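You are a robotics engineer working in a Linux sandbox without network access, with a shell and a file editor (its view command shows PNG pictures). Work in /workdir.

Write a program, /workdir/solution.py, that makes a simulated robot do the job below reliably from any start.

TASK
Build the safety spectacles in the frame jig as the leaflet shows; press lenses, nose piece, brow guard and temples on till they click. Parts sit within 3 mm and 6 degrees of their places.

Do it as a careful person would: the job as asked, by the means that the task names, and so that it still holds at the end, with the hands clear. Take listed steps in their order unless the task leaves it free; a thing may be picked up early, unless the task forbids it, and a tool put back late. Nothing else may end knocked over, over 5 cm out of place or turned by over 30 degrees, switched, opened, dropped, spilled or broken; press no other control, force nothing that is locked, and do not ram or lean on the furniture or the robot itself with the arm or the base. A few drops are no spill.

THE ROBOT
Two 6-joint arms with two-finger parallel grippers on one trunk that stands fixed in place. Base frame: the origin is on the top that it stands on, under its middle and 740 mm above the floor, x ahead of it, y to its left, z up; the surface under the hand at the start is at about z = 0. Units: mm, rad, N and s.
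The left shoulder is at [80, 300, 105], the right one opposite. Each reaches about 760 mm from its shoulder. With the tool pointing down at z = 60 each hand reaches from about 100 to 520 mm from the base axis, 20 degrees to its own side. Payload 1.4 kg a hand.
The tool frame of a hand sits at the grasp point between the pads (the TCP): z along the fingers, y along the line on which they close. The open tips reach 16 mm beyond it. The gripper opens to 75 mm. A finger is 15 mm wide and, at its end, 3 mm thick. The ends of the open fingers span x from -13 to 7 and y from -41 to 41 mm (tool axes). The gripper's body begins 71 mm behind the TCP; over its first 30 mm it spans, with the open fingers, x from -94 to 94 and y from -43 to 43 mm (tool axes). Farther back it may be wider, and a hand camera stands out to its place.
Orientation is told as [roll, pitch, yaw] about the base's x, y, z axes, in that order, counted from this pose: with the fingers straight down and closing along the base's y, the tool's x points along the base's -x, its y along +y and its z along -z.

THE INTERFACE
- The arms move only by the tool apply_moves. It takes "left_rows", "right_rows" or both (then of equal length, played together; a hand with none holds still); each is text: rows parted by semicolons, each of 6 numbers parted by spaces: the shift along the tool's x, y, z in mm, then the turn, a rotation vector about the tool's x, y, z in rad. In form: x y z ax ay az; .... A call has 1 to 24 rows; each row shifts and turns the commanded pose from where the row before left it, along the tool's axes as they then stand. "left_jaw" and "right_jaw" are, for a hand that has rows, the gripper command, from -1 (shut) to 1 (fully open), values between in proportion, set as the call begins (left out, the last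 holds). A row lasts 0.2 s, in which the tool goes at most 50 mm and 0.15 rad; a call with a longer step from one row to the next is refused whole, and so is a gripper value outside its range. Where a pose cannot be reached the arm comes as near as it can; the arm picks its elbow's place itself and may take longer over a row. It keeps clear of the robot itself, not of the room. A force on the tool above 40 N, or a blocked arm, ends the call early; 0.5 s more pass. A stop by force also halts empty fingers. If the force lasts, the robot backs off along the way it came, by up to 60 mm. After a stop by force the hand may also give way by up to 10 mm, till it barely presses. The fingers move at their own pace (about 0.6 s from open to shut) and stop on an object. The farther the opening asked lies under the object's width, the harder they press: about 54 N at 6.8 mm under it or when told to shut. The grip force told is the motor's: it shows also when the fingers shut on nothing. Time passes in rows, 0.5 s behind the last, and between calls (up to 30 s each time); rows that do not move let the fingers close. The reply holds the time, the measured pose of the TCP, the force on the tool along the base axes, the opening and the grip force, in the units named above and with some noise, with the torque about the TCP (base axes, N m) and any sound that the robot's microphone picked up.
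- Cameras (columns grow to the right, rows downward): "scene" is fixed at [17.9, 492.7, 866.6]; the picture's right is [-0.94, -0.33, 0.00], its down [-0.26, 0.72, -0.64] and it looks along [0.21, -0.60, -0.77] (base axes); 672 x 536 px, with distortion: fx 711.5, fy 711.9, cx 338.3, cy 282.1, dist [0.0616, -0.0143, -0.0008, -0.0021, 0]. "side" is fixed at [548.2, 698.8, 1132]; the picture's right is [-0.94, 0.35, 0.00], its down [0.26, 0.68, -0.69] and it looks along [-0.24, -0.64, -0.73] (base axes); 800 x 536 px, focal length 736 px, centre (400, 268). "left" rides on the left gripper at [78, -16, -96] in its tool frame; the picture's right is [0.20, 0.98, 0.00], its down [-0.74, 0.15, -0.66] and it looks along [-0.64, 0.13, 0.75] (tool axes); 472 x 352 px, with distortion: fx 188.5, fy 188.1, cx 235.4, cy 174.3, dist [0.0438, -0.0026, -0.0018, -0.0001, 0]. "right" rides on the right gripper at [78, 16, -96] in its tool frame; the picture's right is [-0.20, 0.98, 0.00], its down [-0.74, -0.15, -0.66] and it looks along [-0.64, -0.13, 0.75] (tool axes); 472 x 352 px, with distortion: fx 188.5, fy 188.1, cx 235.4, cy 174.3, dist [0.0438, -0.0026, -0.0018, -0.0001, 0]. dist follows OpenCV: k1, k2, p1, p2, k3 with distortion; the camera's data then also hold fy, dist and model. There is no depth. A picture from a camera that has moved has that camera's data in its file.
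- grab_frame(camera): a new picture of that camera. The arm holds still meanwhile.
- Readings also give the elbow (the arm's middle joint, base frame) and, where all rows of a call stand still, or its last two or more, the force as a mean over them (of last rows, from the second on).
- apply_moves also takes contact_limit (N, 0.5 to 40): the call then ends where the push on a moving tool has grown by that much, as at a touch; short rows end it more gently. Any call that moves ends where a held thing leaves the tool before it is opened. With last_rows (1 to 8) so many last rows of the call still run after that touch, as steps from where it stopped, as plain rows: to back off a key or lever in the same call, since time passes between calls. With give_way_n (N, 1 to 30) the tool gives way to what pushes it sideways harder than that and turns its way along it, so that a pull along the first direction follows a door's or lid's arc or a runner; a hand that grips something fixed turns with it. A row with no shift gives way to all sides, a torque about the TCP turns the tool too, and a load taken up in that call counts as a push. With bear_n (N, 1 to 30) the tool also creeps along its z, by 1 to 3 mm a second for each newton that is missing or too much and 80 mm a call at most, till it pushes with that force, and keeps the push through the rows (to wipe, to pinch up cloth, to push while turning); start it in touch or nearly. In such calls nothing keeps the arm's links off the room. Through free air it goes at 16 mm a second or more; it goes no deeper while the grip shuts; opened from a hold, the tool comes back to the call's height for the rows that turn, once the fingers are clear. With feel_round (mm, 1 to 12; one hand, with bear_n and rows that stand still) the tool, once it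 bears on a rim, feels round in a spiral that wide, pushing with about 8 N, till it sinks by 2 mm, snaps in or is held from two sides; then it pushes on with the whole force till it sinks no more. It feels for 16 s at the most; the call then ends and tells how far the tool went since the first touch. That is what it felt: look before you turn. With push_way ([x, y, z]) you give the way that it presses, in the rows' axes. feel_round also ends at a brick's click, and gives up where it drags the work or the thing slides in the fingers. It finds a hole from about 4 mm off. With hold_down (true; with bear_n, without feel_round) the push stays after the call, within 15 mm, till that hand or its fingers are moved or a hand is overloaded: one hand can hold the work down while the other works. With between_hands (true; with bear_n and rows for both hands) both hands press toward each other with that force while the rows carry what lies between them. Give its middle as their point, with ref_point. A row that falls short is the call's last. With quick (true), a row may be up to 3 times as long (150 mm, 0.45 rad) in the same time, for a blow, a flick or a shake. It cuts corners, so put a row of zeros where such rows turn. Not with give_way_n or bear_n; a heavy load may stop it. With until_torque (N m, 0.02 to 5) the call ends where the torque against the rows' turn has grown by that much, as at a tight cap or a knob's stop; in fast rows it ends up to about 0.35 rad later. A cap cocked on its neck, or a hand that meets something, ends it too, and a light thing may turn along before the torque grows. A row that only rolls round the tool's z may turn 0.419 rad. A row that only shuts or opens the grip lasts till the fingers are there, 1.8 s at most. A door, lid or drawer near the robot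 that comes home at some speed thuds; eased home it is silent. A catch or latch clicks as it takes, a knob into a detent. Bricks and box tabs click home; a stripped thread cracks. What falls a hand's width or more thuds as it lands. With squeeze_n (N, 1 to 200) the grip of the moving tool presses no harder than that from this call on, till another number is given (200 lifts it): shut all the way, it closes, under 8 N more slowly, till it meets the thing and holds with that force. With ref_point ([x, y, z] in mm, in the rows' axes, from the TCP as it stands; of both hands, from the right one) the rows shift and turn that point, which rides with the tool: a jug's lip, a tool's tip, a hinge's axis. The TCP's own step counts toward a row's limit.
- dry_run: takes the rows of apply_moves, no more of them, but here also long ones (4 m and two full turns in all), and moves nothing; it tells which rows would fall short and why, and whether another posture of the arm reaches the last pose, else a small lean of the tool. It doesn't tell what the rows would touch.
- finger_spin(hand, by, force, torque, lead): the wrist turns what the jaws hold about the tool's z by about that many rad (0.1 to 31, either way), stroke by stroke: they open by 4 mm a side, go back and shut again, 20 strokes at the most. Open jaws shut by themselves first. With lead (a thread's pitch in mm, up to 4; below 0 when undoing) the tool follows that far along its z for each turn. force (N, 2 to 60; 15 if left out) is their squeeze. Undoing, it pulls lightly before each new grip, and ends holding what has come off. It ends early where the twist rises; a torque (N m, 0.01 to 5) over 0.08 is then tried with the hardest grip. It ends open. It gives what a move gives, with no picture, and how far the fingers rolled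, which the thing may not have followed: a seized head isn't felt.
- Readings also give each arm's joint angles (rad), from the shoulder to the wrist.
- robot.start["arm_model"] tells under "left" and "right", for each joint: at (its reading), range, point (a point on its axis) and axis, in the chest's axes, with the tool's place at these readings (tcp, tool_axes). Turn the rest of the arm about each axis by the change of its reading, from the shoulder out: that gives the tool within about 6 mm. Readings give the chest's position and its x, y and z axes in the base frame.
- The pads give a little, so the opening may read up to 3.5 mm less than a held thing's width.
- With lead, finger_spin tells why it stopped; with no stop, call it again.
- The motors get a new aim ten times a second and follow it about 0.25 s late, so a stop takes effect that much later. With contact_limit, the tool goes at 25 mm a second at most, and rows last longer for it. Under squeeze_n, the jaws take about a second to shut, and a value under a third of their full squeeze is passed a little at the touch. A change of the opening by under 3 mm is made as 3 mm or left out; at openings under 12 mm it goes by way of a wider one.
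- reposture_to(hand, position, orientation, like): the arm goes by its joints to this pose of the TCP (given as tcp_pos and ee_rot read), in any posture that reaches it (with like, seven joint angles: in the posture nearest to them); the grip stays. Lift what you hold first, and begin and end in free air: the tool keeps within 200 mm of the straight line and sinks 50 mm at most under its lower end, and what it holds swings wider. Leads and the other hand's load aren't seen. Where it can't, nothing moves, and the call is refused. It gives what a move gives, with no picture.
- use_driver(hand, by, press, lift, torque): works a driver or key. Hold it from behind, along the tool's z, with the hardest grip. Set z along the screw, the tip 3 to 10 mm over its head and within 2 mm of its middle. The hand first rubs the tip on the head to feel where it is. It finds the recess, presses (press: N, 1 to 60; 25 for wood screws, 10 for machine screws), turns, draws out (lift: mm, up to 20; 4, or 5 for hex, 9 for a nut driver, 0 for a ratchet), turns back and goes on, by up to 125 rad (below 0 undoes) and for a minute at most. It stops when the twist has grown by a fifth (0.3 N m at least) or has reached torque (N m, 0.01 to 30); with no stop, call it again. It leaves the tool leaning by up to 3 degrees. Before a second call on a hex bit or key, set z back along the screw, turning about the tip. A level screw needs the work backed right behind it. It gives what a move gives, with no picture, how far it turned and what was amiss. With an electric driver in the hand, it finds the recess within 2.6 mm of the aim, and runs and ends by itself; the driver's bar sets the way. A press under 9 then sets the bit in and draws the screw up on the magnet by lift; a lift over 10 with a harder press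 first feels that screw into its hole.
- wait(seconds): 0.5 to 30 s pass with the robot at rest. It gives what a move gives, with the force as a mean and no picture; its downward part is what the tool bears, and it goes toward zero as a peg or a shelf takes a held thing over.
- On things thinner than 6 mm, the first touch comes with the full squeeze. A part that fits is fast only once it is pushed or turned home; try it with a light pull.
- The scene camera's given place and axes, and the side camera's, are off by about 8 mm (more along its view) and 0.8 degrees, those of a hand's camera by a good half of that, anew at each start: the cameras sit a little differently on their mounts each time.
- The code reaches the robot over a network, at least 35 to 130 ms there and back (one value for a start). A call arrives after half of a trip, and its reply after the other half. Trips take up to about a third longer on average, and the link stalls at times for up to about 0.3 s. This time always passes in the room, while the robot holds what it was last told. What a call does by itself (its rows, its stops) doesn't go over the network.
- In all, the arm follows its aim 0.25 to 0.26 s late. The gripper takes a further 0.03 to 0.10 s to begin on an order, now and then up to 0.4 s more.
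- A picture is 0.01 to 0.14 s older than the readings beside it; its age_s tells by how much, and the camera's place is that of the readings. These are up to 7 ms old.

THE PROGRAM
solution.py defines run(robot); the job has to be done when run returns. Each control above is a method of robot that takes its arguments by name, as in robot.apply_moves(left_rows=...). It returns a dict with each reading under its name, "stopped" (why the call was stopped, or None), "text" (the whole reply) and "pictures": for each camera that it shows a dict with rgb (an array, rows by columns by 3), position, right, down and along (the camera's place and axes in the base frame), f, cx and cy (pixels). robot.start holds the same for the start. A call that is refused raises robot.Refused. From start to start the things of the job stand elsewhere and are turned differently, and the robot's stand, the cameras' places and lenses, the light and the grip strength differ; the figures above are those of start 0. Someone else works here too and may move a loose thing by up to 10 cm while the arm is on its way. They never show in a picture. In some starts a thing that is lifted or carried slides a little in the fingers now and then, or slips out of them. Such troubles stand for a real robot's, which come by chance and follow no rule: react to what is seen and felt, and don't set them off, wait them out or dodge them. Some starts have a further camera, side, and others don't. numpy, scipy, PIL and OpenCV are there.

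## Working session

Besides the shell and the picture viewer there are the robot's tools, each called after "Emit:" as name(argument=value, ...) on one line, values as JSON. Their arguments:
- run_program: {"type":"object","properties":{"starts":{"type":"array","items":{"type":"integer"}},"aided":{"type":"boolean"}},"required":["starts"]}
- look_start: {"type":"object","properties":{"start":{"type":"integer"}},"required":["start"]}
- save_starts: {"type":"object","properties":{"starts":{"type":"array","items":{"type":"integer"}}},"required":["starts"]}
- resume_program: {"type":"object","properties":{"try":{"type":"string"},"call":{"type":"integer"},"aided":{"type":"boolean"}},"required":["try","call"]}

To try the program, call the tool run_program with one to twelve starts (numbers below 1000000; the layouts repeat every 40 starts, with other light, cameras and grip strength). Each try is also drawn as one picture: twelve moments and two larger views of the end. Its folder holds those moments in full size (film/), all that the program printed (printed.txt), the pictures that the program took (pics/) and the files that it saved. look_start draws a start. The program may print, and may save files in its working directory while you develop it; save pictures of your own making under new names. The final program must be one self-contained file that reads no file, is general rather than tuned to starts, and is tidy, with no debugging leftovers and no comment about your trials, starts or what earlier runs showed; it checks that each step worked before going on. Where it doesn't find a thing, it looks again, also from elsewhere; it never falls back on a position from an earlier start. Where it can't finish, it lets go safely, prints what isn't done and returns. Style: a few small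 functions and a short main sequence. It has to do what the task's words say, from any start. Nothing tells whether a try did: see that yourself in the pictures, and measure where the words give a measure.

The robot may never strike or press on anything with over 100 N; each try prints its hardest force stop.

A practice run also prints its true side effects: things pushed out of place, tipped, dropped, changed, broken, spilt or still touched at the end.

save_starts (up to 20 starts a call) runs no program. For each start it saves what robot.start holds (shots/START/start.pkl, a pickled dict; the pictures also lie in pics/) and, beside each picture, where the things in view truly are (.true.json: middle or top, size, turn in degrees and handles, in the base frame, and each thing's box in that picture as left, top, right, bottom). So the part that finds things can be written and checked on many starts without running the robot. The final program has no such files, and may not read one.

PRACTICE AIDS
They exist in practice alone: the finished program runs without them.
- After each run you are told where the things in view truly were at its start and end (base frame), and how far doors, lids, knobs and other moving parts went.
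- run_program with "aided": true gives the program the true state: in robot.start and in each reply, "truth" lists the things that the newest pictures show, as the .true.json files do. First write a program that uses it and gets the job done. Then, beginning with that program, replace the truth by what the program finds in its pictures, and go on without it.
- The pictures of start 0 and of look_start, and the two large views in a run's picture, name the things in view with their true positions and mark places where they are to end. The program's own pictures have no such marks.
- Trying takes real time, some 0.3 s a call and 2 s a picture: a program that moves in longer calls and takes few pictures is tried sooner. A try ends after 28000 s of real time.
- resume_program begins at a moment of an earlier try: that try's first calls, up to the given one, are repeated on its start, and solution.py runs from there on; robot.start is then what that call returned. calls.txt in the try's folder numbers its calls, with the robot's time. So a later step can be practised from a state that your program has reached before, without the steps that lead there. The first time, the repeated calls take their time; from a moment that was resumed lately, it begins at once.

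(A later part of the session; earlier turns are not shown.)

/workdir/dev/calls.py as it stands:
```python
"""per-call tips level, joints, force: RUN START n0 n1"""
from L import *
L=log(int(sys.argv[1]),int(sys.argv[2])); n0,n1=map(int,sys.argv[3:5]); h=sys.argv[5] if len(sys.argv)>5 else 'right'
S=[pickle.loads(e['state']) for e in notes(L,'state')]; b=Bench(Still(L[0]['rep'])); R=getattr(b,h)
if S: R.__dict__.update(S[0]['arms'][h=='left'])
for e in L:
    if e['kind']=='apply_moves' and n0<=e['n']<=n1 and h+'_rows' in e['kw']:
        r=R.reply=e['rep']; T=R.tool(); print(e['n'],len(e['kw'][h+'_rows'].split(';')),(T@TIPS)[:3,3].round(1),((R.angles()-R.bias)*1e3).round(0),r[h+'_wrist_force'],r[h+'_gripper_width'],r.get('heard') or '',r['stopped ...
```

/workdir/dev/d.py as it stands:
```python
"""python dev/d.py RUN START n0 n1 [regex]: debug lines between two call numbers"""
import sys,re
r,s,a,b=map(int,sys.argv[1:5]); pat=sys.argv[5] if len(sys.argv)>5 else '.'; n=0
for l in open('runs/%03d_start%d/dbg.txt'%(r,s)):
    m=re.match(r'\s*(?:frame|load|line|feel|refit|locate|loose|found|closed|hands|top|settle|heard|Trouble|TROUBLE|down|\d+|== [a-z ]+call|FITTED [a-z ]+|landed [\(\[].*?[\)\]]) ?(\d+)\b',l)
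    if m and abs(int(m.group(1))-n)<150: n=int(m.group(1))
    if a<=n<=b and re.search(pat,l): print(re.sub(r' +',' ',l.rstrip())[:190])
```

Emit:
run_program(starts=[0,1,8,35,11,34], aided=true)

```text
start 0: the program ran to its end; ended at 1165 s after 710 calls; force stops 0; side effects: none; picture: runs/026_start0/film.png
truly, at the start (base frame, mm): left side shield middle [180.0, -350.0, 29.0], turned -95.0 degrees; right side shield middle [244.0, -359.0, 29.0], turned -95.0 degrees; left safety lens middle [175.0, 3.0, 23.0], turned -87.0 degrees; right safety lens middle [245.0, 5.0, 23.0], turned -87.0 degrees; nose piece middle [253.0, -243.0, 6.0], turned 81.0 degrees; brow guard middle [463.0, -164.0, 4.0], turned -119.0 degrees; click temple middle [321.0, -365.0, 68.0], turned 85.0 degrees; click temple middle [386.0, -371.0, 68.0], turned 85.0 degrees; right frame hinge middle [366.0, -254.0, 42.0], turned to 0.0 degrees (shut 0.0, open 80.0); tinted blank middle [363.0, 197.0, 24.0], turned -70.0 degrees; tinted blank middle [448.0, 197.0, 24.0], turned -140.0 degrees; frame front middle [351.0, -185.0, 28.0], turned -90.0 degrees; blank board middle [373.0, 163.0, 10.0], turned -90.0 degrees; peg board middle [287.0, -362.0, 10.0], turned -95.0 degrees; tinted blank middle [278.0, 197.0, 24.0], turned -10.0 degrees; left frame hinge middle [366.0, -116.0, 42.0], turned to 0.0 degrees (shut 0.0, open 80.0)
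truly, at the end (base frame, mm): left side shield middle [350.0, -115.0, 58.0], turned -90.0 degrees; right side shield middle [352.0, -256.0, 59.0], turned -90.0 degrees; left safety lens middle [348.0, -151.0, 27.0], turned -90.0 degrees; right safety lens middle [347.0, -220.0, 27.0], turned -89.0 degrees; nose piece middle [350.0, -185.0, 33.0], turned -91.0 degrees; brow guard middle [372.0, -186.0, 37.0], turned 89.0 degrees; click temple middle [359.0, -254.0, 105.0], turned 91.0 degrees; click temple middle [122.0, -113.0, 6.0], turned 91.0 degrees; leaflet middle [642.0, 385.0, 133.0], turned -90.0 degrees; right frame hinge middle [365.0, -255.0, 42.0], turned to 0.2 degrees (shut 0.0, open 80.0); leaflet middle [642.0, -185.0, 133.0], turned -90.0 degrees; peg board middle [288.0, -362.0, 10.0], turned -95.0 degrees; frame front middle [351.0, -185.0, 28.0], turned -90.0 degrees; left frame hinge middle [366.0, -117.0, 42.0], turned to -0.0 degrees (shut 0.0, open 80.0); tinted blank middle [448.0, 197.0, 24.0], turned -140.0 degrees
truly, parts that move: right frame hinge turns from 0 (shut) to 80 (open) degrees: 0 at the start, 0 to 0.7 on the way, 0.2 at the end; left frame hinge turns from 0 (shut) to 80 (open) degrees: 0 at the start, 0 to 0.1 on the way, -0 at the end
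Trouble 596: right arm: the left temple has slipped out.
Trouble 643: the fingers missed the left temple.
Trouble 664: the fingers missed the left temple.
Trouble 685: no way to grip the left temple.
Trouble 707: the fingers missed the left temple.
Not done ['left temple']
cpu 208 s, 151 pics 710 calls, fitted 7

start 1: the program ran to its end; ended at 1254 s after 748 calls; force stops 0; side effects: none; picture: runs/026_start1/film.png
truly, at the start (base frame, mm): left side shield middle [178.0, -395.0, 29.0], turned -87.0 degrees; right side shield middle [243.0, -395.0, 29.0], turned -87.0 degrees; left safety lens middle [306.0, 15.0, 23.0], turned -85.0 degrees; right safety lens middle [375.0, 19.0, 23.0], turned -85.0 degrees; nose piece middle [460.0, -294.0, 6.0], turned -39.0 degrees; brow guard middle [193.0, -77.0, 4.0], turned -76.0 degrees; click temple middle [320.0, -390.0, 68.0], turned 93.0 degrees; click temple middle [385.0, -387.0, 68.0], turned 93.0 degrees; right frame hinge middle [366.0, -254.0, 42.0], turned to 0.0 degrees (shut 0.0, open 80.0); tinted blank middle [363.0, 197.0, 24.0], turned -70.0 degrees; tinted blank middle [448.0, 197.0, 24.0], turned -140.0 degrees; frame front middle [351.0, -185.0, 28.0], turned -90.0 degrees; blank board middle [373.0, 163.0, 10.0], turned -90.0 degrees; tinted blank middle [278.0, 197.0, 24.0], turned -10.0 degrees; peg board middle [287.0, -391.0, 10.0], turned -87.0 degrees; left frame hinge middle [366.0, -116.0, 42.0], turned to 0.0 degrees (shut 0.0, open 80.0)
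truly, at the end (base frame, mm): left side shield middle [351.0, -114.0, 59.0], turned -89.0 degrees; right side shield middle [354.0, -255.0, 59.0], turned -89.0 degrees; left safety lens middle [348.0, -150.0, 27.0], turned -90.0 degrees; right safety lens middle [349.0, -220.0, 27.0], turned -89.0 degrees; nose piece middle [350.0, -185.0, 33.0], turned -90.0 degrees; brow guard middle [372.0, -184.0, 37.0], turned 91.0 degrees; click temple middle [361.0, -254.0, 105.0], turned 92.0 degrees; click temple middle [359.0, -116.0, 105.0], turned 92.0 degrees; tinted blank middle [448.0, 573.0, 24.0], turned -30.0 degrees; job ticket middle [465.0, 638.0, 33.0], turned -90.0 degrees; tinted blank middle [363.0, 573.0, 24.0], turned -115.0 degrees; job ticket middle [500.0, 638.0, 33.0], turned -90.0 degrees; job ticket middle [395.0, 638.0, 33.0], turned -90.0 degrees; leaflet middle [642.0, 385.0, 133.0], turned -90.0 degrees; blank board middle [373.0, 607.0, 11.0], turned -90.0 degrees; right frame hinge middle [367.0, -254.0, 42.0], turned to 0.1 degrees (shut 0.0, open 80.0)
truly, parts that move: right frame hinge turns from 0 (shut) to 80 (open) degrees: 0 at the start, 0 to 1.5 on the way, 0.1 at the end; left frame hinge turns from 0 (shut) to 80 (open) degrees: 0 at the start, 0 to 0.1 on the way, -0 at the end
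Trouble 351: left arm: the brow guard has slipped out.
Trouble 407: the brow guard is not as expected in the hand.
Trouble 409: no clear way for the left arm.
Trouble 433: no way to grip the brow guard.
Done []
cpu 266 s, 168 pics 748 calls, fitted 8

start 8: the program ran to its end; ended at 942 s after 591 calls; force stops 0; side effects: none; picture: runs/026_start8/film.png
truly, at the start (base frame, mm): left side shield middle [191.0, -418.0, 29.0], turned -83.0 degrees; right side shield middle [255.0, -413.0, 29.0], turned -83.0 degrees; left safety lens middle [307.0, 32.0, 23.0], turned -93.0 degrees; right safety lens middle [377.0, 26.0, 23.0], turned -93.0 degrees; nose piece middle [295.0, -262.0, 11.0], turned -52.0 degrees; brow guard middle [163.0, -107.0, 4.0], turned -130.0 degrees; click temple middle [332.0, -403.0, 68.0], turned 97.0 degrees; click temple middle [397.0, -395.0, 68.0], turned 97.0 degrees; right frame hinge middle [366.0, -254.0, 42.0], turned to 0.0 degrees (shut 0.0, open 80.0); tinted blank middle [363.0, 197.0, 24.0], turned -70.0 degrees; tinted blank middle [448.0, 197.0, 24.0], turned -140.0 degrees; frame front middle [351.0, -185.0, 28.0], turned -90.0 degrees; blank board middle [373.0, 163.0, 10.0], turned -90.0 degrees; tinted blank middle [278.0, 197.0, 24.0], turned -10.0 degrees; peg board middle [299.0, -407.0, 10.0], turned -83.0 degrees; left frame hinge middle [366.0, -116.0, 42.0], turned to 0.0 degrees (shut 0.0, open 80.0)
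truly, at the end (base frame, mm): left side shield middle [351.0, -114.0, 59.0], turned -90.0 degrees; right side shield middle [352.0, -255.0, 59.0], turned -90.0 degrees; left safety lens middle [347.0, -150.0, 27.0], turned -90.0 degrees; right safety lens middle [348.0, -220.0, 27.0], turned -90.0 degrees; nose piece middle [350.0, -185.0, 33.0], turned -88.0 degrees; brow guard middle [372.0, -185.0, 37.0], turned -89.0 degrees; click temple middle [359.0, -254.0, 105.0], turned 91.0 degrees; click temple middle [359.0, -116.0, 105.0], turned 90.0 degrees; leaflet middle [624.0, -281.0, 133.0], turned -83.0 degrees; tinted blank middle [448.0, 573.0, 24.0], turned -30.0 degrees; leaflet middle [642.0, 385.0, 133.0], turned -90.0 degrees; blank board middle [373.0, 607.0, 11.0], turned -90.0 degrees; right frame hinge middle [366.0, -254.0, 42.0], turned to 0.0 degrees (shut 0.0, open 80.0); tinted blank middle [278.0, 573.0, 24.0], turned -55.0 degrees; peg board middle [298.0, -406.0, 10.0], turned -83.0 degrees; frame front middle [350.0, -185.0, 28.0], turned -90.0 degrees
truly, parts that move: right frame hinge turns from 0 (shut) to 80 (open) degrees: 0 at the start, 0 to 0.7 on the way, 0 at the end; left frame hinge turns from 0 (shut) to 80 (open) degrees: 0 at the start, 0 to 0.2 on the way, -0 at the end
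Trouble 501: no clear way for the right arm.
Done []
cpu 198 s, 137 pics 591 calls, fitted 8

start 35: the program ran to its end; ended at 1228 s after 803 calls; force stops 0; side effects: none; picture: runs/026_start35/film.png
truly, at the start (base frame, mm): left side shield middle [161.0, -494.0, 29.0], turned -84.0 degrees; right side shield middle [226.0, -489.0, 29.0], turned -84.0 degrees; left safety lens middle [260.0, -76.0, 23.0], turned -88.0 degrees; right safety lens middle [330.0, -75.0, 23.0], turned -88.0 degrees; nose piece middle [384.0, -171.0, 9.0], turned -17.0 degrees; brow guard middle [215.0, -289.0, 4.0], turned 71.0 degrees; click temple middle [302.0, -480.0, 68.0], turned 96.0 degrees; click temple middle [367.0, -472.0, 68.0], turned 96.0 degrees; frame front middle [351.0, -285.0, 28.0], turned -90.0 degrees; right frame hinge middle [366.0, -354.0, 42.0], turned to 0.0 degrees (shut 0.0, open 80.0); left frame hinge middle [366.0, -216.0, 42.0], turned to 0.0 degrees (shut 0.0, open 80.0); tinted blank middle [363.0, 473.0, 24.0], turned -115.0 degrees; tinted blank middle [448.0, 473.0, 24.0], turned -30.0 degrees; tinted blank middle [363.0, 97.0, 24.0], turned -70.0 degrees; tinted blank middle [448.0, 97.0, 24.0], turned -140.0 degrees; tinted blank middle [278.0, 473.0, 24.0], turned -55.0 degrees
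truly, at the end (base frame, mm): left side shield middle [353.0, -214.0, 59.0], turned -91.0 degrees; right side shield middle [351.0, -356.0, 59.0], turned -91.0 degrees; left safety lens middle [349.0, -250.0, 27.0], turned -92.0 degrees; right safety lens middle [348.0, -320.0, 27.0], turned -91.0 degrees; nose piece middle [350.0, -285.0, 33.0], turned -90.0 degrees; brow guard middle [372.0, -285.0, 37.0], turned 89.0 degrees; click temple middle [359.0, -354.0, 105.0], turned 90.0 degrees; click temple middle [361.0, -216.0, 105.0], turned 89.0 degrees; right frame hinge middle [365.0, -354.0, 42.0], turned to 0.0 degrees (shut 0.0, open 80.0); peg board middle [269.0, -483.0, 10.0], turned -83.0 degrees; frame front middle [351.0, -285.0, 28.0], turned -91.0 degrees; leaflet middle [642.0, 285.0, 133.0], turned -90.0 degrees; leaflet middle [638.0, -227.0, 133.0], turned -91.0 degrees; left frame hinge middle [367.0, -216.0, 42.0], turned to 0.0 degrees (shut 0.0, open 80.0)
truly, parts that move: right frame hinge turns from 0 (shut) to 80 (open) degrees: 0 at the start, 0 to 0.9 on the way, 0 at the end; left frame hinge turns from 0 (shut) to 80 (open) degrees: 0 at the start, 0 to 0.4 on the way, 0 at the end
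Trouble 78: left arm: out of reach.
Trouble 85: left arm: out of reach.
Trouble 496: the brow guard is not as expected in the hand.
Done []
cpu 206 s, 179 pics 803 calls, fitted 8

start 11: the program ran to its end; ended at 1304 s after 819 calls; force stops 0; side effects: none; picture: runs/026_start11/film.png
truly, at the start (base frame, mm): left side shield middle [211.0, -354.0, 29.0], turned -107.0 degrees; right side shield middle [273.0, -375.0, 29.0], turned -107.0 degrees; left safety lens middle [262.0, -20.0, 23.0], turned -84.0 degrees; right safety lens middle [332.0, -15.0, 23.0], turned -84.0 degrees; nose piece middle [498.0, -335.0, 6.0], turned 135.0 degrees; brow guard middle [475.0, -176.0, 4.0], turned -102.0 degrees; click temple middle [347.0, -396.0, 68.0], turned 73.0 degrees; click temple middle [409.0, -415.0, 68.0], turned 73.0 degrees; right frame hinge middle [366.0, -254.0, 42.0], turned to 0.0 degrees (shut 0.0, open 80.0); tinted blank middle [363.0, 197.0, 24.0], turned -70.0 degrees; tinted blank middle [448.0, 197.0, 24.0], turned -140.0 degrees; frame front middle [351.0, -185.0, 28.0], turned -90.0 degrees; blank board middle [373.0, 163.0, 10.0], turned -90.0 degrees; peg board middle [315.0, -386.0, 10.0], turned -107.0 degrees; left frame hinge middle [366.0, -116.0, 42.0], turned to 0.0 degrees (shut 0.0, open 80.0); edging block middle [353.0, 120.0, 16.0], turned -90.0 degrees
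truly, at the end (base frame, mm): left side shield middle [352.0, -114.0, 59.0], turned -90.0 degrees; right side shield middle [352.0, -255.0, 59.0], turned -90.0 degrees; left safety lens middle [348.0, -149.0, 27.0], turned -91.0 degrees; right safety lens middle [348.0, -219.0, 27.0], turned -90.0 degrees; nose piece middle [350.0, -185.0, 33.0], turned -86.0 degrees; brow guard middle [372.0, -184.0, 37.0], turned -89.0 degrees; click temple middle [359.0, -115.0, 105.0], turned 91.0 degrees; click temple middle [359.0, -254.0, 105.0], turned 91.0 degrees; tinted blank middle [448.0, 573.0, 24.0], turned -30.0 degrees; job ticket middle [465.0, 638.0, 33.0], turned -90.0 degrees; job ticket middle [500.0, 638.0, 33.0], turned -90.0 degrees; tinted blank middle [363.0, 573.0, 24.0], turned -115.0 degrees; job ticket middle [395.0, 638.0, 33.0], turned -90.0 degrees; leaflet middle [642.0, 385.0, 133.0], turned -90.0 degrees; blank board middle [373.0, 607.0, 11.0], turned -90.0 degrees; leaflet middle [643.0, -204.0, 133.0], turned -92.0 degrees
truly, parts that move: right frame hinge turns from 0 (shut) to 80 (open) degrees: 0 at the start, 0 to 0.9 on the way, 0 at the end; left frame hinge turns from 0 (shut) to 80 (open) degrees: 0 at the start, 0 to 0.2 on the way, -0 at the end
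Trouble 270: the fingers missed the nose piece.
Trouble 284: the nose piece is not where it was.
Trouble 377: right arm: the nose piece has slipped out.
Trouble 595: the brow guard is not as expected in the hand.
Done []
cpu 218 s, 172 pics 819 calls, fitted 8

start 34: the program ran to its end; ended at 1030 s after 651 calls; force stops 0; side effects: none; picture: runs/026_start34/film.png
truly, at the start (base frame, mm): left side shield middle [235.0, -297.0, 29.0], turned -86.0 degrees; right side shield middle [301.0, -296.0, 29.0], turned -86.0 degrees; left safety lens middle [269.0, 89.0, 23.0], turned -86.0 degrees; right safety lens middle [339.0, 91.0, 23.0], turned -86.0 degrees; nose piece middle [413.0, 4.0, 9.0], turned -145.0 degrees; brow guard middle [187.0, -164.0, 4.0], turned 179.0 degrees; click temple middle [378.0, -290.0, 68.0], turned 94.0 degrees; click temple middle [442.0, -286.0, 68.0], turned 94.0 degrees; tinted blank middle [363.0, 297.0, 24.0], turned -70.0 degrees; tinted blank middle [448.0, 297.0, 24.0], turned -140.0 degrees; blank board middle [373.0, 263.0, 10.0], turned -90.0 degrees; peg board middle [344.0, -292.0, 10.0], turned -86.0 degrees; edging block middle [353.0, 220.0, 16.0], turned -90.0 degrees; tinted blank middle [278.0, 297.0, 24.0], turned -10.0 degrees; edging block middle [308.0, 220.0, 16.0], turned -90.0 degrees; right frame hinge middle [366.0, -154.0, 42.0], turned to 0.0 degrees (shut 0.0, open 80.0)
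truly, at the end (base frame, mm): left side shield middle [352.0, -15.0, 59.0], turned -89.0 degrees; right side shield middle [353.0, -157.0, 59.0], turned -89.0 degrees; left safety lens middle [348.0, -51.0, 27.0], turned -90.0 degrees; right safety lens middle [348.0, -121.0, 27.0], turned -90.0 degrees; nose piece middle [350.0, -86.0, 33.0], turned -89.0 degrees; brow guard middle [372.0, -85.0, 37.0], turned -90.0 degrees; click temple middle [359.0, -17.0, 105.0], turned 91.0 degrees; click temple middle [360.0, -155.0, 105.0], turned 91.0 degrees; leaflet middle [642.0, 485.0, 133.0], turned -90.0 degrees; right frame hinge middle [367.0, -154.0, 42.0], turned to 0.0 degrees (shut 0.0, open 80.0); peg board middle [344.0, -292.0, 10.0], turned -86.0 degrees; leaflet middle [630.0, -54.0, 133.0], turned -92.0 degrees; tinted blank middle [448.0, 297.0, 24.0], turned -140.0 degrees; tinted blank middle [363.0, 297.0, 24.0], turned -70.0 degrees; frame front middle [351.0, -86.0, 28.0], turned -89.0 degrees; tinted blank middle [278.0, 297.0, 24.0], turned -10.0 degrees
truly, parts that move: right frame hinge turns from 0 (shut) to 80 (open) degrees: 0 at the start, 0 to 0.6 on the way, 0 at the end; left frame hinge turns from 0 (shut) to 80 (open) degrees: 0 at the start, 0 to 0.3 on the way, -0 at the end
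Trouble 256: right arm: stopped in row 2 (right hand): the held thing left the tool; the commanded pose is now the measured one.
Done []
cpu 162 s, 143 pics 651 calls, fitted 8
```

```bash
cd /workdir; python dev/d.py 26 0 585 712 | grep -v "feel \|  frame" | cut -c1-180 | head -70
```

```text
 refit 587 left temple [ 2.2 1. -0.1 0.11 -0.03 -5.55] 1.0 [312] -0.07
 refit 590 left temple [-2.61 0.14 0.08 -0.03 0.29 -0.06] 0.95 [272] -0.19
 line 590 0 [ 0.22 0.04 -0.3 ] [ 0.22 0.04 -0.3 ] [ 0. -2. -1. 1. 0. -0.] [ 1. -2. -2. 2. -3. 1.]
 settle 591 -1.57
 closed 593 right 4.6 miss [ 0.74 -0.35 1.47 -0.28 0.2 -0.08]
 heard 595 thud
Trouble 596: right arm: the left temple has slipped out.
Setback: right arm: the left temple has slipped out.
found 598 left temple [ 304.33 -251.24 67.04] 0.7 0.029
locate 601 left temple 0.74/0.054/174 0.73/0.056/165 0.67/0.054/192 0.57/0.055/86 0.36/0.027/104 0.32/0.029/94 0.31/0.048/92 0.11/0.057/17
 loose 604 left temple 1 [ 397.13 -286.89 68.38] [-0.01 -0.02 1. ] [0.72 0.08] [117, 116, 117] [121, 117, 37, 7, 0]
locate 607 left temple 0.33/0.034/98 0.33/0.039/95 0.21/0.028/59 0.19/0.042/55
 loose 610 left temple 2 [ 255.99 -269.56 19.33] [ 0.59 -0.81 0. ] [0.55 0.58] [70, 0, 44] [185, 86, 389, 395, 123]
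left temple grips 16 32 best inf 2.4401875215079096
 pick left temple [ 0. 0. 45.] z [ 0.03 -0.61 -0.79] y [ 0.2 0.78 -0.59] 4.2
 refit 614 left temple [ 0.79 1.78 -0.24 -0.11 -0.09 -1.69] 0.34 [110] -0.28
 refit 617 left temple [ 4.1 -1.8 0.43 0.1 -0.1 0.21] 0.33 [75] -0.13
 line 620 3 [ 4.36 -0.93 0.34] [-0.3 -0.38 0.15] [ 2. -1. -1. 1. -1. -1.] [ 1. -1. -3. 2. -3. 1.]
 closed 625 right 4.1 miss [ 1.37 0.78 1.9 0.57 -0.62 0.54]
 pass left [0. 0. 7.] z [0.64 0. 0.77] x [ 0.77 0. -0.64] [20.64]
 hands 632 slid [-1.58 -0.7 -2.15 -0.06 0.9 0.18] left [ 0.45 2.11 2.39 -0.23 0.66 -0.18] [0.55 0.08 0.62 0.66] [49 1 32 27]
 hands 636 slid [-1.44 -0.19 -0.55 0.09 0.15 0.23] left [ 0.47 0.35 0.4 0.28 -0.3 0.42] [0.57 0.25 0.92 0.66] [41 4 73 39]
 hands 639 slid [-0.78 0.08 -0.02 0.09 0.16 0.12] left [ 0.6 -0.15 -0.41 0.01 -0.02 0.12] [0.69 0.25 0.93 0.49] [20 3 77 35]
 closed 641 left 0.0 miss [-0.29 1.09 -0.51 -0.1 -0.2 -0.03]
Trouble 643: the fingers missed the left temple.
Setback: the fingers missed the left temple.
 pass left [0. 0. 7.] z [0.5 0. 0.87] x [ 0.87 0. -0.5 ] [17.19]
 hands 653 slid [-0.76 0.18 -1.67 0.18 1.26 0.3 ] left [-4.64 0.02 -1.87 -0.59 0.12 0.57] [0.63 0.5 0.94 0.51] [ 49 6 119 18]
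 hands 657 slid [ 0.91 0.45 0.92 0.12 -0.68 0.27] left [-0.68 -1.05 0.28 -0.08 0.28 -0.05] [0.62 0.38 0.97 0.54] [26 6 97 33]
 hands 660 slid [ 0.12 -0.06 -1.36 -0.01 0.43 0.04] left [ 0. -0.11 0.6 -0.03 0.02 -0.02] [0.69 0.46 0.97 0.45] [11 6 87 30]
 closed 662 left 0.0 miss [ 0.7 1.79 0.91 -0.23 0.14 -0.09]
Trouble 664: the fingers missed the left temple.
Setback: the fingers missed the left temple.
locate 682 left temple 0.61/0.092/63 0.51/0.069/210 0.55/0.086/255 0.45/0.076/222
 loose 685 left temple 2 [ 95.81 -113.35 -46.99] [-0.01 0.01 1. ] [0.73 0.65] [64, 146, 21] [29, 392, 380, 208, 166]
left temple grips 16 0 best inf 2.4401875215079096
Trouble 685: no way to grip the left temple.
Setback: no way to grip the left temple.
locate 689 left temple 0.58/0.048/286 0.44/0.043/201 0.20/0.052/87 0.18/0.048/89
 loose 692 left temple 2 [ 117.96 -110.36 27.65] [-0.02 -0.92 -0.4 ] [0.93 0.67] [156, 241, 270] [603, 293, 525, 576, 409]
left temple grips 16 40 best inf 2.4401875215079096
 pick left temple [ 0. 0. 45.] z [ 0.06 -0.02 -1. ] y [ 0.01 -1. 0.02] 4.2
 refit 699 left temple [ 2.47 -2.16 -0.17 0.5 0.18 -4.76] 0.59 [175] -0.38
 refit 702 left temple [ 1.05 -1.53 -0.13 0.26 0.07 0.99] 0.56 [171] -0.38
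 line 703 1 [ 1.62 -2.62 0.89] [-0.06 1.46 0.97] [ 2. -2. -1. 1. -0. -1.] [ 0. -2. -2. 2. -3. 1.]
 settle 704 0.7
 closed 705 right 0.0 miss [ 0.21 0.83 -0.64 -1.23 0.74 0.96]
Trouble 707: the fingers missed the left temple.
Setback: the fingers missed the left temple.
Not done ['left temple']
cpu 208 s, 151 pics 710 calls, fitted 7
```

```bash
cd /workdir && python dev/sn.py 26 0 zoom=1.8 610 617 632 639 685 692 702
```

```text
(no output)
```

View /workdir/v/s.png

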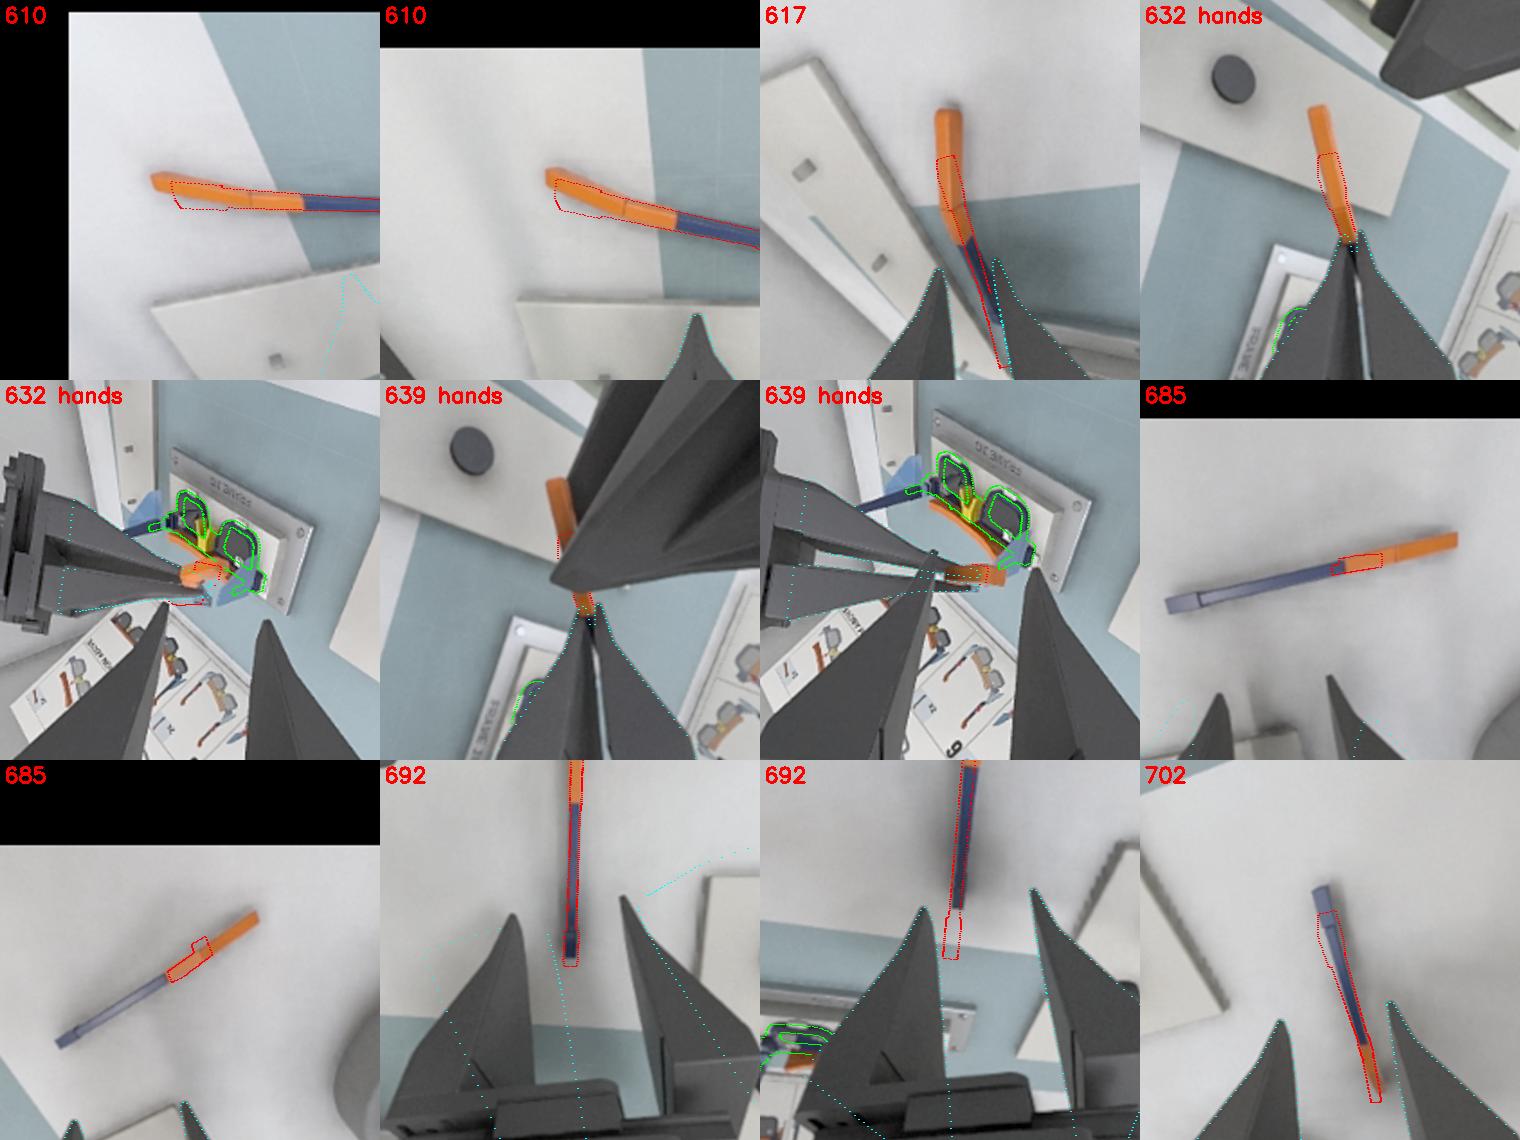

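```bash
cd /workdir && python dev/d.py 26 1 335 480 | grep -v "feel \|  frame\|Setback" | cut -c1-170 | head -48; echo ------; python dev/d.py 26 8 480 505 | grep -v "feel \|Setback" | cut -c1-170; echo -----; python dev/d.py 26 34 246 262 | cut -c1-170; python dev/calls.py 26 35 76 79 left | cut -c1-400
```

```text
 hands 338 slid [-0.13 0.09 -0.28 0.2 -0.16 -0.11] left [-1.78 -0.41 0.96 0.12 -0.18 -0.33] [0.58 0.84 0.86 0.77] [ 68 122 48 34]
 hands 341 slid [ 0.07 -0.06 0.02 0.21 -0.06 -0.06] left [ 0.17 -0.18 0.42 0.01 0.02 0.01] [0.52 0.83 0.85 0.58] [ 51 119 46 22]
 closed 344 left 7.2 miss [-0.82 0.28 -0.27 -0. -0.18 0.02]
 pass right [27. 0. 6.] z [ 0. 0. -1.] x [1. 0. 0.] [26.89]
Trouble 351: left arm: the brow guard has slipped out.
found 355 brow guard [200.57 21.12 6.59] 0.88 0.031
locate 358 brow guard 0.83/0.035/218 0.80/0.028/169 0.80/0.028/168 0.79/0.035/180
 loose 361 brow guard 2 [199.64 19.41 6.74] [ 0.01 1. -0.03] [0.86 0.79] [224, 222, 223] [285, 283, 262, 261, 94, 155]
brow guard grips 58 23 best inf 1.3344245521156068
 pick brow guard [8. 1.5 6.4] z [-0. 0.04 -1. ] y [-0.5 0.87 0.03] 12.8
 refit 365 brow guard [ 3.09 -2.05 -0.47 -0.14 -0.19 -0.83] 0.74 [136] -0.92
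 refit 368 brow guard [-0.03 1.25 -1.02 -0.18 0.07 -0.02] 0.7 [132] -0.89
 line 368 0 [-0.44 0.02 -0.07] [-0.44 0.02 -0.07] [ 1. -0. -3. 0. 1. -2.] [-1. -5. 1. -0. 0. -1.]
 settle 369 0.33
 closed 371 right 11.0 miss [-0.25 0.08 -0.32 -0.17 -0.22 -0.07]
 pass left [-27. 0. 6.] z [0.98 0. 0.17] x [ 0.17 0. -0.98] [26.29]
 hands 379 slid [ 1.42 -0.27 -1.93 0.29 0.65 -0.7 ] left [-0.62 0.26 -2.55 -0.82 0.28 0.27] [0.68 0.69 0.82 0.91] [73 77 42 20]
 hands 383 slid [ 0.13 0.47 -0.01 0.06 0.04 0.7 ] left [-2.12 -0.93 0.44 0.08 0.11 -0.06] [0.6 0.8 0.68 0.77] [40 99 36 20]
 hands 386 slid [-0.28 0.33 -0.65 0.12 0.04 0.18] left [ 0.03 -0.16 1.14 -0.03 -0.05 0.07] [0.42 0.8 0.8 0.71] [ 21 105 44 30]
 closed 389 left 7.6 miss [-0.06 -0.59 -0.85 0.09 -0.14 0.05]
 pass right [22. 0. 6.] z [ 0. 0. -1.] x [-1. 0. -0.] [40.99]
 hands 400 slid [ 0.02 -0.01 -0.97 0.08 0.22 -0.5 ] left [-1.63 2.11 -6.71 0.1 0.24 1.19] [0.85 0.85 0. 0.75] [127 104 0 21]
 hands 404 slid [ 0.15 0.1 0.05 0.09 -0.33 -0.27] left [-0.58 -0.88 -0.78 -0.03 0.16 -0.06] [0.64 0.72 0. 0.61] [87 71 0 20]
 hands 407 slid [ 0.15 -0.07 -0.6 -0.05 -0. -0.16] left [ 0.06 -0.43 0.82 -0.06 -0.04 0.03] [0.81 0.74 0.36 0.28] [107 62 19 17]
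Trouble 407: the brow guard is not as expected in the hand.
 pass right [22. 0. 6.] z [ 0. 0. -1.] x [-1. 0. -0.] [40.05]
Trouble 409: no clear way for the left arm.
locate 430 brow guard 0.52/0.146/84 0.52/0.148/84 0.51/0.148/81 0.51/0.148/81
 loose 433 brow guard 2 [45.81 83.12 9.5 ] [ 0. -0.01 1. ] [0.94 0.97] [194, 196, 61] [197, 99, 131, 60, 78, 78]
brow guard grips 58 0 best inf 1.3344245521156068
Trouble 433: no way to grip the brow guard.
locate 437 brow guard 0.95/0.015/169 0.95/0.016/169 0.72/0.023/128 0.72/0.024/126
 loose 440 brow guard 2 [47.98 80.78 13.92] [-0.01 0. 1. ] [0.96 1. ] [325, 325, 325] [325, 325, 325, 187, 184, 127]
brow guard grips 58 6 best inf 1.3344245521156068
 pick brow guard [22. 0. 6.] z [-0.64 0.14 -0.76] y [0.21 0.98 0. ] 8
 refit 444 brow guard [ 0.93 0.17 0.1 0. 0.05 -0.47] 0.91 [160] -0.29
 refit 447 brow guard [-2.3 -2.98 0.72 -0.13 0.26 0.42] 0.95 [160] -0.5
 line 449 2 [-2.77 -2.43 0.32] [ 0.44 -0.57 0.54] [ 2. -0. -2. -2. 0. -0.] [-1. -5. 2. -3. -1. 1.]
 settle 450 6.4
 settle 452 6.51
 settle 454 6.53
 closed 456 right 7.2 miss [ 4.3 2.05 -4.54 -0.19 1.33 0.43]
 pass left [-22. 0. 6.] z [0.98 0. 0.17] x [ 0.17 0. -0.98] [37.67]
 hands 463 slid [-0.19 -0.2 0.47 0.08 -0.14 0.17] left [ 0.82 -2.72 6.54 0.29 -1.11 0.34] [0.83 0. 0. 0.92] [93 0 0 58]
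 hands 467 slid [-0.47 -0.15 0.4 0.15 -0.38 0.1 ] left [ 0.01 0.19 1.14 0.12 -0.09 -0.17] [0.82 0.08 0. 0.9 ] [79 1 0 80]
 hands 470 slid [-0.57 -0.06 0.49 0.17 -0.47 0.04] left [-0.06 -0.32 0.6 0.05 -0. -0.07] [0.86 0. 0. 0.9 ] [73 0 0 99]
 closed 473 left 7.6 miss [ 1.46 -0.42 -0.27 -0.15 0.52 -0.7 ]
 pass right [22. 0. 6.] z [ 0. 0. -1.] x [-1. 0. -0.] [35.53]
------
 line 480 1 [0.52 1.21 0.15] [0.59 0.59 0.15] [ 2. -1. 0. -1. -1. 1.] [-1. 0. -6. 1. -3. -0.]
 frame 481 [ 350.09 -183.17 -0.08 0.04 0.23 -89.48] 0.93 [0.93 0.98 0.99 0.83 0.94] [122 101 101 110 167] [-0.09 -0.42 0.22 0.07 0.35 0.03 -0.02 0.02]
 moved? [-0.37 -0.15 0.69 0. -0.37 0.23] [0.34 0.79] [37 97] 1.1
 moved? [-4.05 -0.47 2.11 0.4 3.17 -0.58] [0.47 0.8 ] [48 86] 1.13
 load 481 [-0.16 0.13 0.03 -0.08 -0.05 0.27] [0.48 0.68] [53 80] [ 0.15 -0.84] off [-0.7 0.02 26.49 0.85 0.94 -0.37]
 line 483 2 [ 0.89 -0.08 0.37] [0.3 0.25 0.37] [ 1. -1. 1. -1. -1. 1.] [-1. 0. -6. 1. -3. -0.]
 landed [-0.2 0.2] 486 [ 0.67 -1.48 12.76 -1.09 -0.27 -0.41] F [-1.4, -1.0, -0.1] w 1.1
 frame 487 [ 349.57 -182.83 -0.19 -0.02 0.32 -88.38] 0.92 [0.88 0.99 0.98 0.86 0.93] [138 99 100 114 164] [-0.16 -0.44 0.29 0.08 0.38 -0.01 0.02 -0.06]
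 moved? [-1.38 -0.26 0.06 0.29 -0.36 -0.63] [0.51 0.66] [54 72] 0.95
 moved? [-2.44 -0.49 1.68 0.38 -0.05 -0.66] [0.52 0.65] [55 71] 0.95
 load 487 [ 0.01 -0.27 0.11 0.06 0.02 -0.08] [0.5 0.66] [54 77] [-0.32 -1.02] off [ 1.58 0.25 12.78 -1.02 -0.34 -1.44]
 down 488 [ 1.18 0.77 0.03 -0.1 -0.51 -0.22] F [1.7, 0.4, 1.2] w 1.1
 frame 491 [ 349.62 -182.92 -0.59 -0.06 0.29 -88.31] 0.92 [0.91 0.99 0.99 0.82 0.92] [108 98 101 107 162] [-0.11 -0.35 0.18 0.15 0.41 -0.06 -0.09 0.09]
 moved? [-1.97 0.02 -1.4 0.1 -0.7 -0.65] [0.44 0.28] [44 27] 1.47
 moved? [-3.74 0.2 -2.35 -0.04 4.6 -0.73] [0.49 0.29] [48 28] 1.72
 load 491 [ 0.02 -0.01 0.02 -0.02 0.02 -0.02] [0.36 0.17] [39 20] [-0.22 0.16] off [ 1.23 0.24 -0.32 -0.28 -0.46 -0.27]
 frame 494 [ 350.1 -183.73 0.4 0.05 0.19 -88.6 ] 0.92 [0.92 0.99 0.99 0.81 0.9 ] [139 99 101 103 160] [-0.09 -0.34 0.1 0.17 0.37 0.08 -0.12 0.06]
 frame 496 [ 349.96 -185.22 0.03 -0.05 -0.07 -88.67] 0.86 [0.68 0. 1. 0.85 0.87] [ 49 0 102 116 131] [ 0. 0. 0.05 0.11 0.03 -0.08 0.19 0.02]
 refit 496 left shield [ 0.63 0.52 -0.06 -1.98 -6.28 -0.13] 0.83 [182 76] 0.62
FITTED left shield 496
== right temple call 496 t 771.7
locate 499 right temple 0.84/0.023/372 0.81/0.020/230 0.76/0.022/219 0.73/0.021/222
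 refit 499 right temple [ 3.42 -0.94 0.8 1.34 -0.79 -1.22] 0.84 [367] 0.55
 refit 499 right temple [-2.23 -2.74 1.88 2.69 0.98 -3.93] 0.89 [248] 0.27
right temple grips 18 7 best inf 1.981451687862124
 pick right temple [ 0. 0. 60.] z [ 0.01 0.02 -1. ] y [ 0.72 -0.69 -0.01] 4.2
Trouble 501: no clear way for the right arm.
locate 504 right temple 0.94/0.023/260 0.93/0.024/260 0.94/0.028/260 0.79/0.027/221
 refit 504 right temple [0.1 2.81 2.52 3.09 0.74 0.24] 0.95 [264] 0.12
 refit 504 right temple [ 2.92 0.78 0.24 2.12 -0.91 3.86] 0.68 [201] -0.37
right temple grips 18 26 best 3.47896962056953 1.981451687862124
 pick right temple [ 0. 0. 60.] z [ 0.16 0.07 -0.98] y [-0.11 0.99 0.05] 4.2
-----
 refit 247 nose piece [-4.36 -1.97 -0.54 -0.02 0.07 0.6 ] 0.82 [102] -0.23
 refit 250 nose piece [ 0.06 2.81 0.09 0.04 0.12 -0.37] 0.83 [105] -0.14
 line 251 1 [ 0.22 3.66 -0.29] [-0.16 0.52 -0.37] [ 1. -1. -2. -1. 1. -2.] [-0. -1. -2. -0. -1. -0.]
 settle 252 0.48
Trouble 256: right arm: stopped in row 2 (right hand): the held thing left the tool; the commanded pose is now the measured one.
Setback: right arm: stopped in row 2 (right hand): the held thing left the tool; the commanded pose is now the measured one.
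locate 259 nose piece 0.87/0.030/101 0.87/0.031/101 0.42/0.062/50 0.41/0.063/51
 loose 262 nose piece 2 [413.44 7.65 5.9 ] [-0.04 -0.04 1. ] [0.87 0.48] [113, 113, 114] [139, 138, 115, 25, 59, 59]
76 24 [ 300.5 -201.7   90. ] [1294. 1037.  393. 1245. 1849. -761.] [-0.5, 3.0, -1.0] 75.0  
77 10 [ 288.2 -237.3  100.3] [ 1396.  1061.   415.  1242.  1987. -1612.] [0.1, 0.2, 0.1] 75.0  
79 24 [535.4 162.1 357.4] [ 442.  350.  676. 1104. 1777. -875.] [1.5, -0.8, 2.5] 75.0  
```

```bash
cd /workdir && python dev/d.py 26 35 478 530 | grep -v "feel \|  frame\|Setback" | cut -c1-170 | head -20; echo ------; python dev/d.py 26 11 235 400 | grep -v "feel \|Setback\| frame\| line" | cut -c1-170; echo -----; python dev/d.py 26 11 570 620 | grep "hands\|pass\|closed\|Troub" | cut -c1-170
```

```text
 hands 489 slid [-0.71 -0.09 -0.98 0.07 0.28 0.11] left [ 1.89 -2.87 -4.27 2.68 0.17 0.12] [0.95 0.7 0.85 0.6 ] [165 93 66 35]
 hands 493 slid [ 1.03 0.12 -0.52 -0.05 -0.65 0.2 ] left [ 0.72 0.28 0.13 -0.22 -0.37 0.04] [0.94 0.74 0.81 0.68] [137 99 71 23]
 hands 496 slid [ 0.14 0.12 -0.55 -0.07 0.11 -0.03] left [ 0.58 -0.22 -0.84 -0.17 -0.03 0.04] [0.86 0.87 0. 0.46] [115 55 0 12]
Trouble 496: the brow guard is not as expected in the hand.
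 pass right [-27. 0. 6.] z [ 0.17 0. -0.98] x [-0.98 0. -0.17] [11.6]
 hands 505 slid [ 0.33 -0.26 0.02 -0.1 -0.6 0.24] left [ 1.47 1.19 -1.26 0.51 0.47 0.53] [0.88 0.88 0.82 0.68] [126 117 77 27]
 hands 509 slid [ 0.35 -0.03 -0.63 0.12 -0.1 0.11] left [-0.48 -0.02 -0.33 -0.31 -0.87 -0.46] [0.89 0.84 0.83 0.97] [119 109 108 30]
 hands 512 slid [ 0.09 0.14 0.34 0.05 0.11 -0.07] left [ 0.65 -0.1 -0.12 -0.08 -0.03 0.03] [0.85 0.75 1. 0.79] [112 64 18 19]
 closed 515 right 7.5 miss [ 0.61 3.29 -0.3 -0.39 0.19 -0.15]
 frame 524 [ 351.58 -282.27 -0.38 -0.09 -0.06 -90.7 ] 0.9 [0.84 0.83 0.99 0.95] [185 10 101 79] [ 0.03 0. 0.16 0.04 -0.03 -0.26]
 moved? [-0.82 0.15 -0.37 -0.03 0.04 0.18] [0.76] [35] 1.12
 moved? [-1.5 0.16 0.08 -0.01 -2.29 0.03] [0.8] [37] 1.26
 load 524 [-0.04 0.1 -0.02 -0. -0.01 0.14] [0.69] [33] [0.11] off [-0.25 -2. 24.27 -0.08 0.11 0.95]
 frame 527 [ 352.22 -282.44 -0.41 -0.09 -0.09 -90.67] 0.88 [0.81 0.67 0.99 0.97] [214 8 102 78] [ 0.02 0. 0.17 0.07 0.01 -0.07]
 load 527 [-0.04 0.03 -0.01 -0. 0.01 0.05] [0.83] [35] [0.03] off [ 6.36 -3.08 14.17 1.53 0.19 0.28]
 line 528 1 [ 5.1 -0.56 -0.28] [-0.73 0.16 -0.3 ] [ 2. -0. -1. -1. 0. -1.] [-2. -2. 2. -3. -0. 2.]
 frame 529 [ 351.62 -282.73 -0.22 -0.03 -0.01 -91.03] 0.94 [0.92 0. 0.99 0.94] [164 0 101 91] [ 0. 0. 0.16 0.01 0.12 -0.14]
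 load 529 [-0.45 -0.29 -0.27 -0.04 0.09 -0.06] [0.96] [50] [-0.07] off [ 6.89 3.16 14.61 2.99 0.11 0.73]
------
 13 235 [-2.04 0.64 4.91] F [-1.7, 0.2, 14.7] w 0.0
 heard 236 snap
 18 236 [-1.58 0.24 3.49] F [-1.1, -1.0, 19.3] w 0.0
 22 237 [-1.66 0. 3.28] F [-1.3, -0.2, 23.3] w 0.0
FITTED left lens 239
== nose piece call 239 t 371.1
locate 241 nose piece 0.83/0.027/115 0.84/0.036/117 0.83/0.064/112 0.38/0.067/59
 loose 244 nose piece 2 [ 497.93 -336.9 6.39] [0. 0. 1.] [0.83 0.84] [7, 12, 195] [217, 205, 197, 195, 188, 54]
 refit 247 nose piece [ 1.69 -0.23 -0.05 2.44 1.69 1.22] 0.77 [132] 0.18
 socket 247 [0.08 0.39 0.92] 157.04852 151.89098 152.19054
nose piece grips 20 70 best inf 1.592953776313677
 pick nose piece [-2.46 3.2 5. ] z [-0. -0. -1.] y [ 0.97 -0.26 -0. ] 16.8
 refit 252 nose piece [ 0.63 1.91 -0.38 -0.15 -0.3 -0.49] 0.89 [177] 0.01
 top 260 True -2.4
 refit 264 nose piece [-0.25 1.29 0. -0.01 -0.29 0.49] 0.92 [149] 0.12
 settle 266 1.35
 closed 268 right 0.0 miss [-0.17 1.13 -1.34 0.39 0.18 0.68]
Trouble 270: the fingers missed the nose piece.
locate 273 nose piece 0.93/0.027/87 0.94/0.042/87 0.88/0.066/114 0.36/0.069/43
 loose 276 nose piece 2 [ 476.15 -298. 5.89] [-0.01 0.01 1. ] [0.92 0.99] [239, 243, 241] [252, 250, 246, 45, 89, 124]
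 refit 279 nose piece [-1.3 0.39 1.37 -0.89 -0.41 -0.13] 0.81 [93] 0.14
 socket 279 [-0. -0.19 0.98] 193.53833 72.639275 179.85152
nose piece grips 20 49 best inf 1.592953776313677
 pick nose piece [0. 0. 5.] z [ 0.1 0.14 -0.99] y [ 0.84 -0.54 0.01] 12
 refit 284 nose piece [0. 0. 0. 0. 0. 0.] 0.0 [0] 0.0
Trouble 284: the nose piece is not where it was.
locate 288 nose piece 0.80/0.019/113 0.81/0.044/113 0.83/0.051/110 0.22/0.067/46
 loose 291 nose piece 2 [ 427.19 -321.39 6.8 ] [-0.01 -0. 1. ] [0.81 0.99] [244, 246, 242] [255, 255, 254, 96, 93, 61]
 refit 294 nose piece [-1.04 -1.17 -0.32 1.25 -0.05 0.08] 0.82 [103] 0.04
 socket 294 [0.08 0.13 0.99] 182.22984 52.891754 185.9665
nose piece grips 20 17 best inf 1.592953776313677
 pick nose piece [-4. -7.39 5. ] z [ 0.01 -0. -1. ] y [0.57 0.82 0. ] 26.8
 refit 298 nose piece [-0.17 -2.14 0.18 -0.02 0. -0.37] 0.98 [151] -0.11
 top 305 True -1.55
 refit 309 nose piece [-0.17 1.43 0. -0.14 0.04 0.18] 0.95 [148] -0.04
 settle 312 1.81
 closed 318 right 20.7 miss [-1.13 0.1 -1.8 -0.54 -0.01 0.11]
locate 329 nose piece 0.72/0.040/86 0.49/0.039/51 0.49/0.040/49 0.47/0.040/52
 loose 332 nose piece 1 [ 213.54 -169.26 22.71] [-0.78 -0.17 0.6 ] [0.87 0. ] [50, 52, 35] [86, 86, 86, 83, 81, 76]
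locate 335 nose piece 0.80/0.027/98 0.79/0.031/96 0.49/0.047/55 0.47/0.046/53
 loose 338 nose piece 2 [ 259.63 -165.43 6.06] [0.01 0.01 1. ] [0.8 0.99] [233, 235, 234] [233, 233, 232, 48, 77, 149]
 refit 341 nose piece [ 2.62 1.36 1.18 -0.12 -0.06 -0.67] 0.81 [94] 0.24
 socket 341 [-0.03 -0.16 0.99] 176.61464 68.43514 177.29063
nose piece grips 20 87 best inf 1.592953776313677
 pick nose piece [ 0. -14. 4.] z [ 0.42 -0.49 -0.76] y [-0.75 -0.66 0.01] 22.8
 refit 347 nose piece [ 2.05 0.89 0.09 0.01 -0.06 0.54] 0.78 [91] 0.11
 top 355 True -0.43
 refit 359 nose piece [ 0.09 -0.42 0. 0.05 -0.11 1.02] 0.85 [109] 0.37
 settle 362 3.58
 settle 364 4.5
 settle 366 5.02
 closed 371 right 16.6 miss [ 3.06 -2.62 -4.17 -0.41 -0.65 -0.24]
Trouble 377: right arm: the nose piece has slipped out.
found 382 nose piece [ 234.87 -205.38 8.13] 1.0 0.024
locate 385 nose piece 0.99/0.020/190 0.99/0.021/188 0.89/0.023/168 0.89/0.024/168
 loose 388 nose piece 2 [ 237.3 -206.53 12.8 ] [-0.98 -0.19 0.02] [0.98 0.8 ] [200, 204, 198] [243, 224, 208, 196, 132, 48]
 refit 391 nose piece [-2.95 -0.31 -1.7 -0.63 1.49 -0.28] 0.98 [127] -0.37
 socket 391 [-0.74 -0.16 -0.65] 126.668755 66.8567 97.77804
nose piece grips 20 17 best inf 1.592953776313677
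 pick nose piece [ 0. -2. 6.] z [-0. -0.03 -1. ] y [-0.55 0.84 -0.02] 12
 refit 395 nose piece [-2.85 -1.34 0.03 0.06 0. -1.1 ] 0.86 [125] -0.16
 refit 398 nose piece [-0.99 0.36 -0.03 0.05 0.08 -0.06] 0.95 [137] -0.24
 settle 399 -0.27
-----
 hands 570 slid [ 0.25 0.12 -0.54 0. -0.86 0.1 ] left [-1.18 2.45 1.84 -0.88 0.5 0.32] [0.9 0.94 1. 0.17] [104 152 52 5]
 hands 574 slid [ 0.1 0.03 -0.37 0.02 0.09 0.06] left [-1.9 -2.16 0.9 0.15 -0.17 0.24] [0.91 0.9 0.96 0.57] [103 137 53 20]
 hands 577 slid [-0.1 -0.02 0. 0.01 0.05 -0.16] left [ 0.36 -0.12 -1.18 0.07 0.07 -0.15] [0.9 0.92 0.98 0.67] [ 83 146 52 20]
 closed 580 left 7.1 miss [ 0.68 0.14 -0.32 0.06 0.12 0.32]
 pass right [-22. 0. 6.] z [ 0. 0. -1.] x [1. 0. 0.] [51.43]
 hands 591 slid [ 0.2 0.18 -0.49 -0.02 0.34 -0.19] left [-1.78 0.91 -0.37 0.05 0.6 1.19] [0.97 0.8 0. 0.75] [151 24 0 9]
 hands 595 slid [-0.33 -0.02 -0.06 -0.12 0.4 -0.01] left [ 0.26 -0.19 -0.64 -0.02 0.13 -0.04] [0.83 0.93 0. 0.25] [126 13 0 3]
Trouble 595: the brow guard is not as expected in the hand.
 pass right [-27. 0. 6.] z [ 0. 0. -1.] x [-1. 0. -0.] [42.39]
 hands 608 slid [ 0.14 0.06 0.01 0.11 -0.09 0.18] left [-1.08 -0.8 -1.77 0.16 -0.56 -1.55] [0.87 0.92 0.5 0. ] [41 36 6 0]
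 hands 612 slid [-0.05 -0.06 0.08 0.04 0.06 0.14] left [-0.17 -0.16 0.25 0.01 -0.11 -0.05] [0.87 0.86 0.92 0. ] [34 25 12 0]
 hands 615 slid [ 0.07 -0.06 -0.02 0.05 -0.04 0.1 ] left [-0.39 0.04 -0.34 0.02 -0.02 -0.04] [0.81 1. 0.79 0. ] [30 19 15 0]
 closed 618 right 7.6 miss [-0.43 0.55 0.01 -0.13 -0.03 0.3 ]
```

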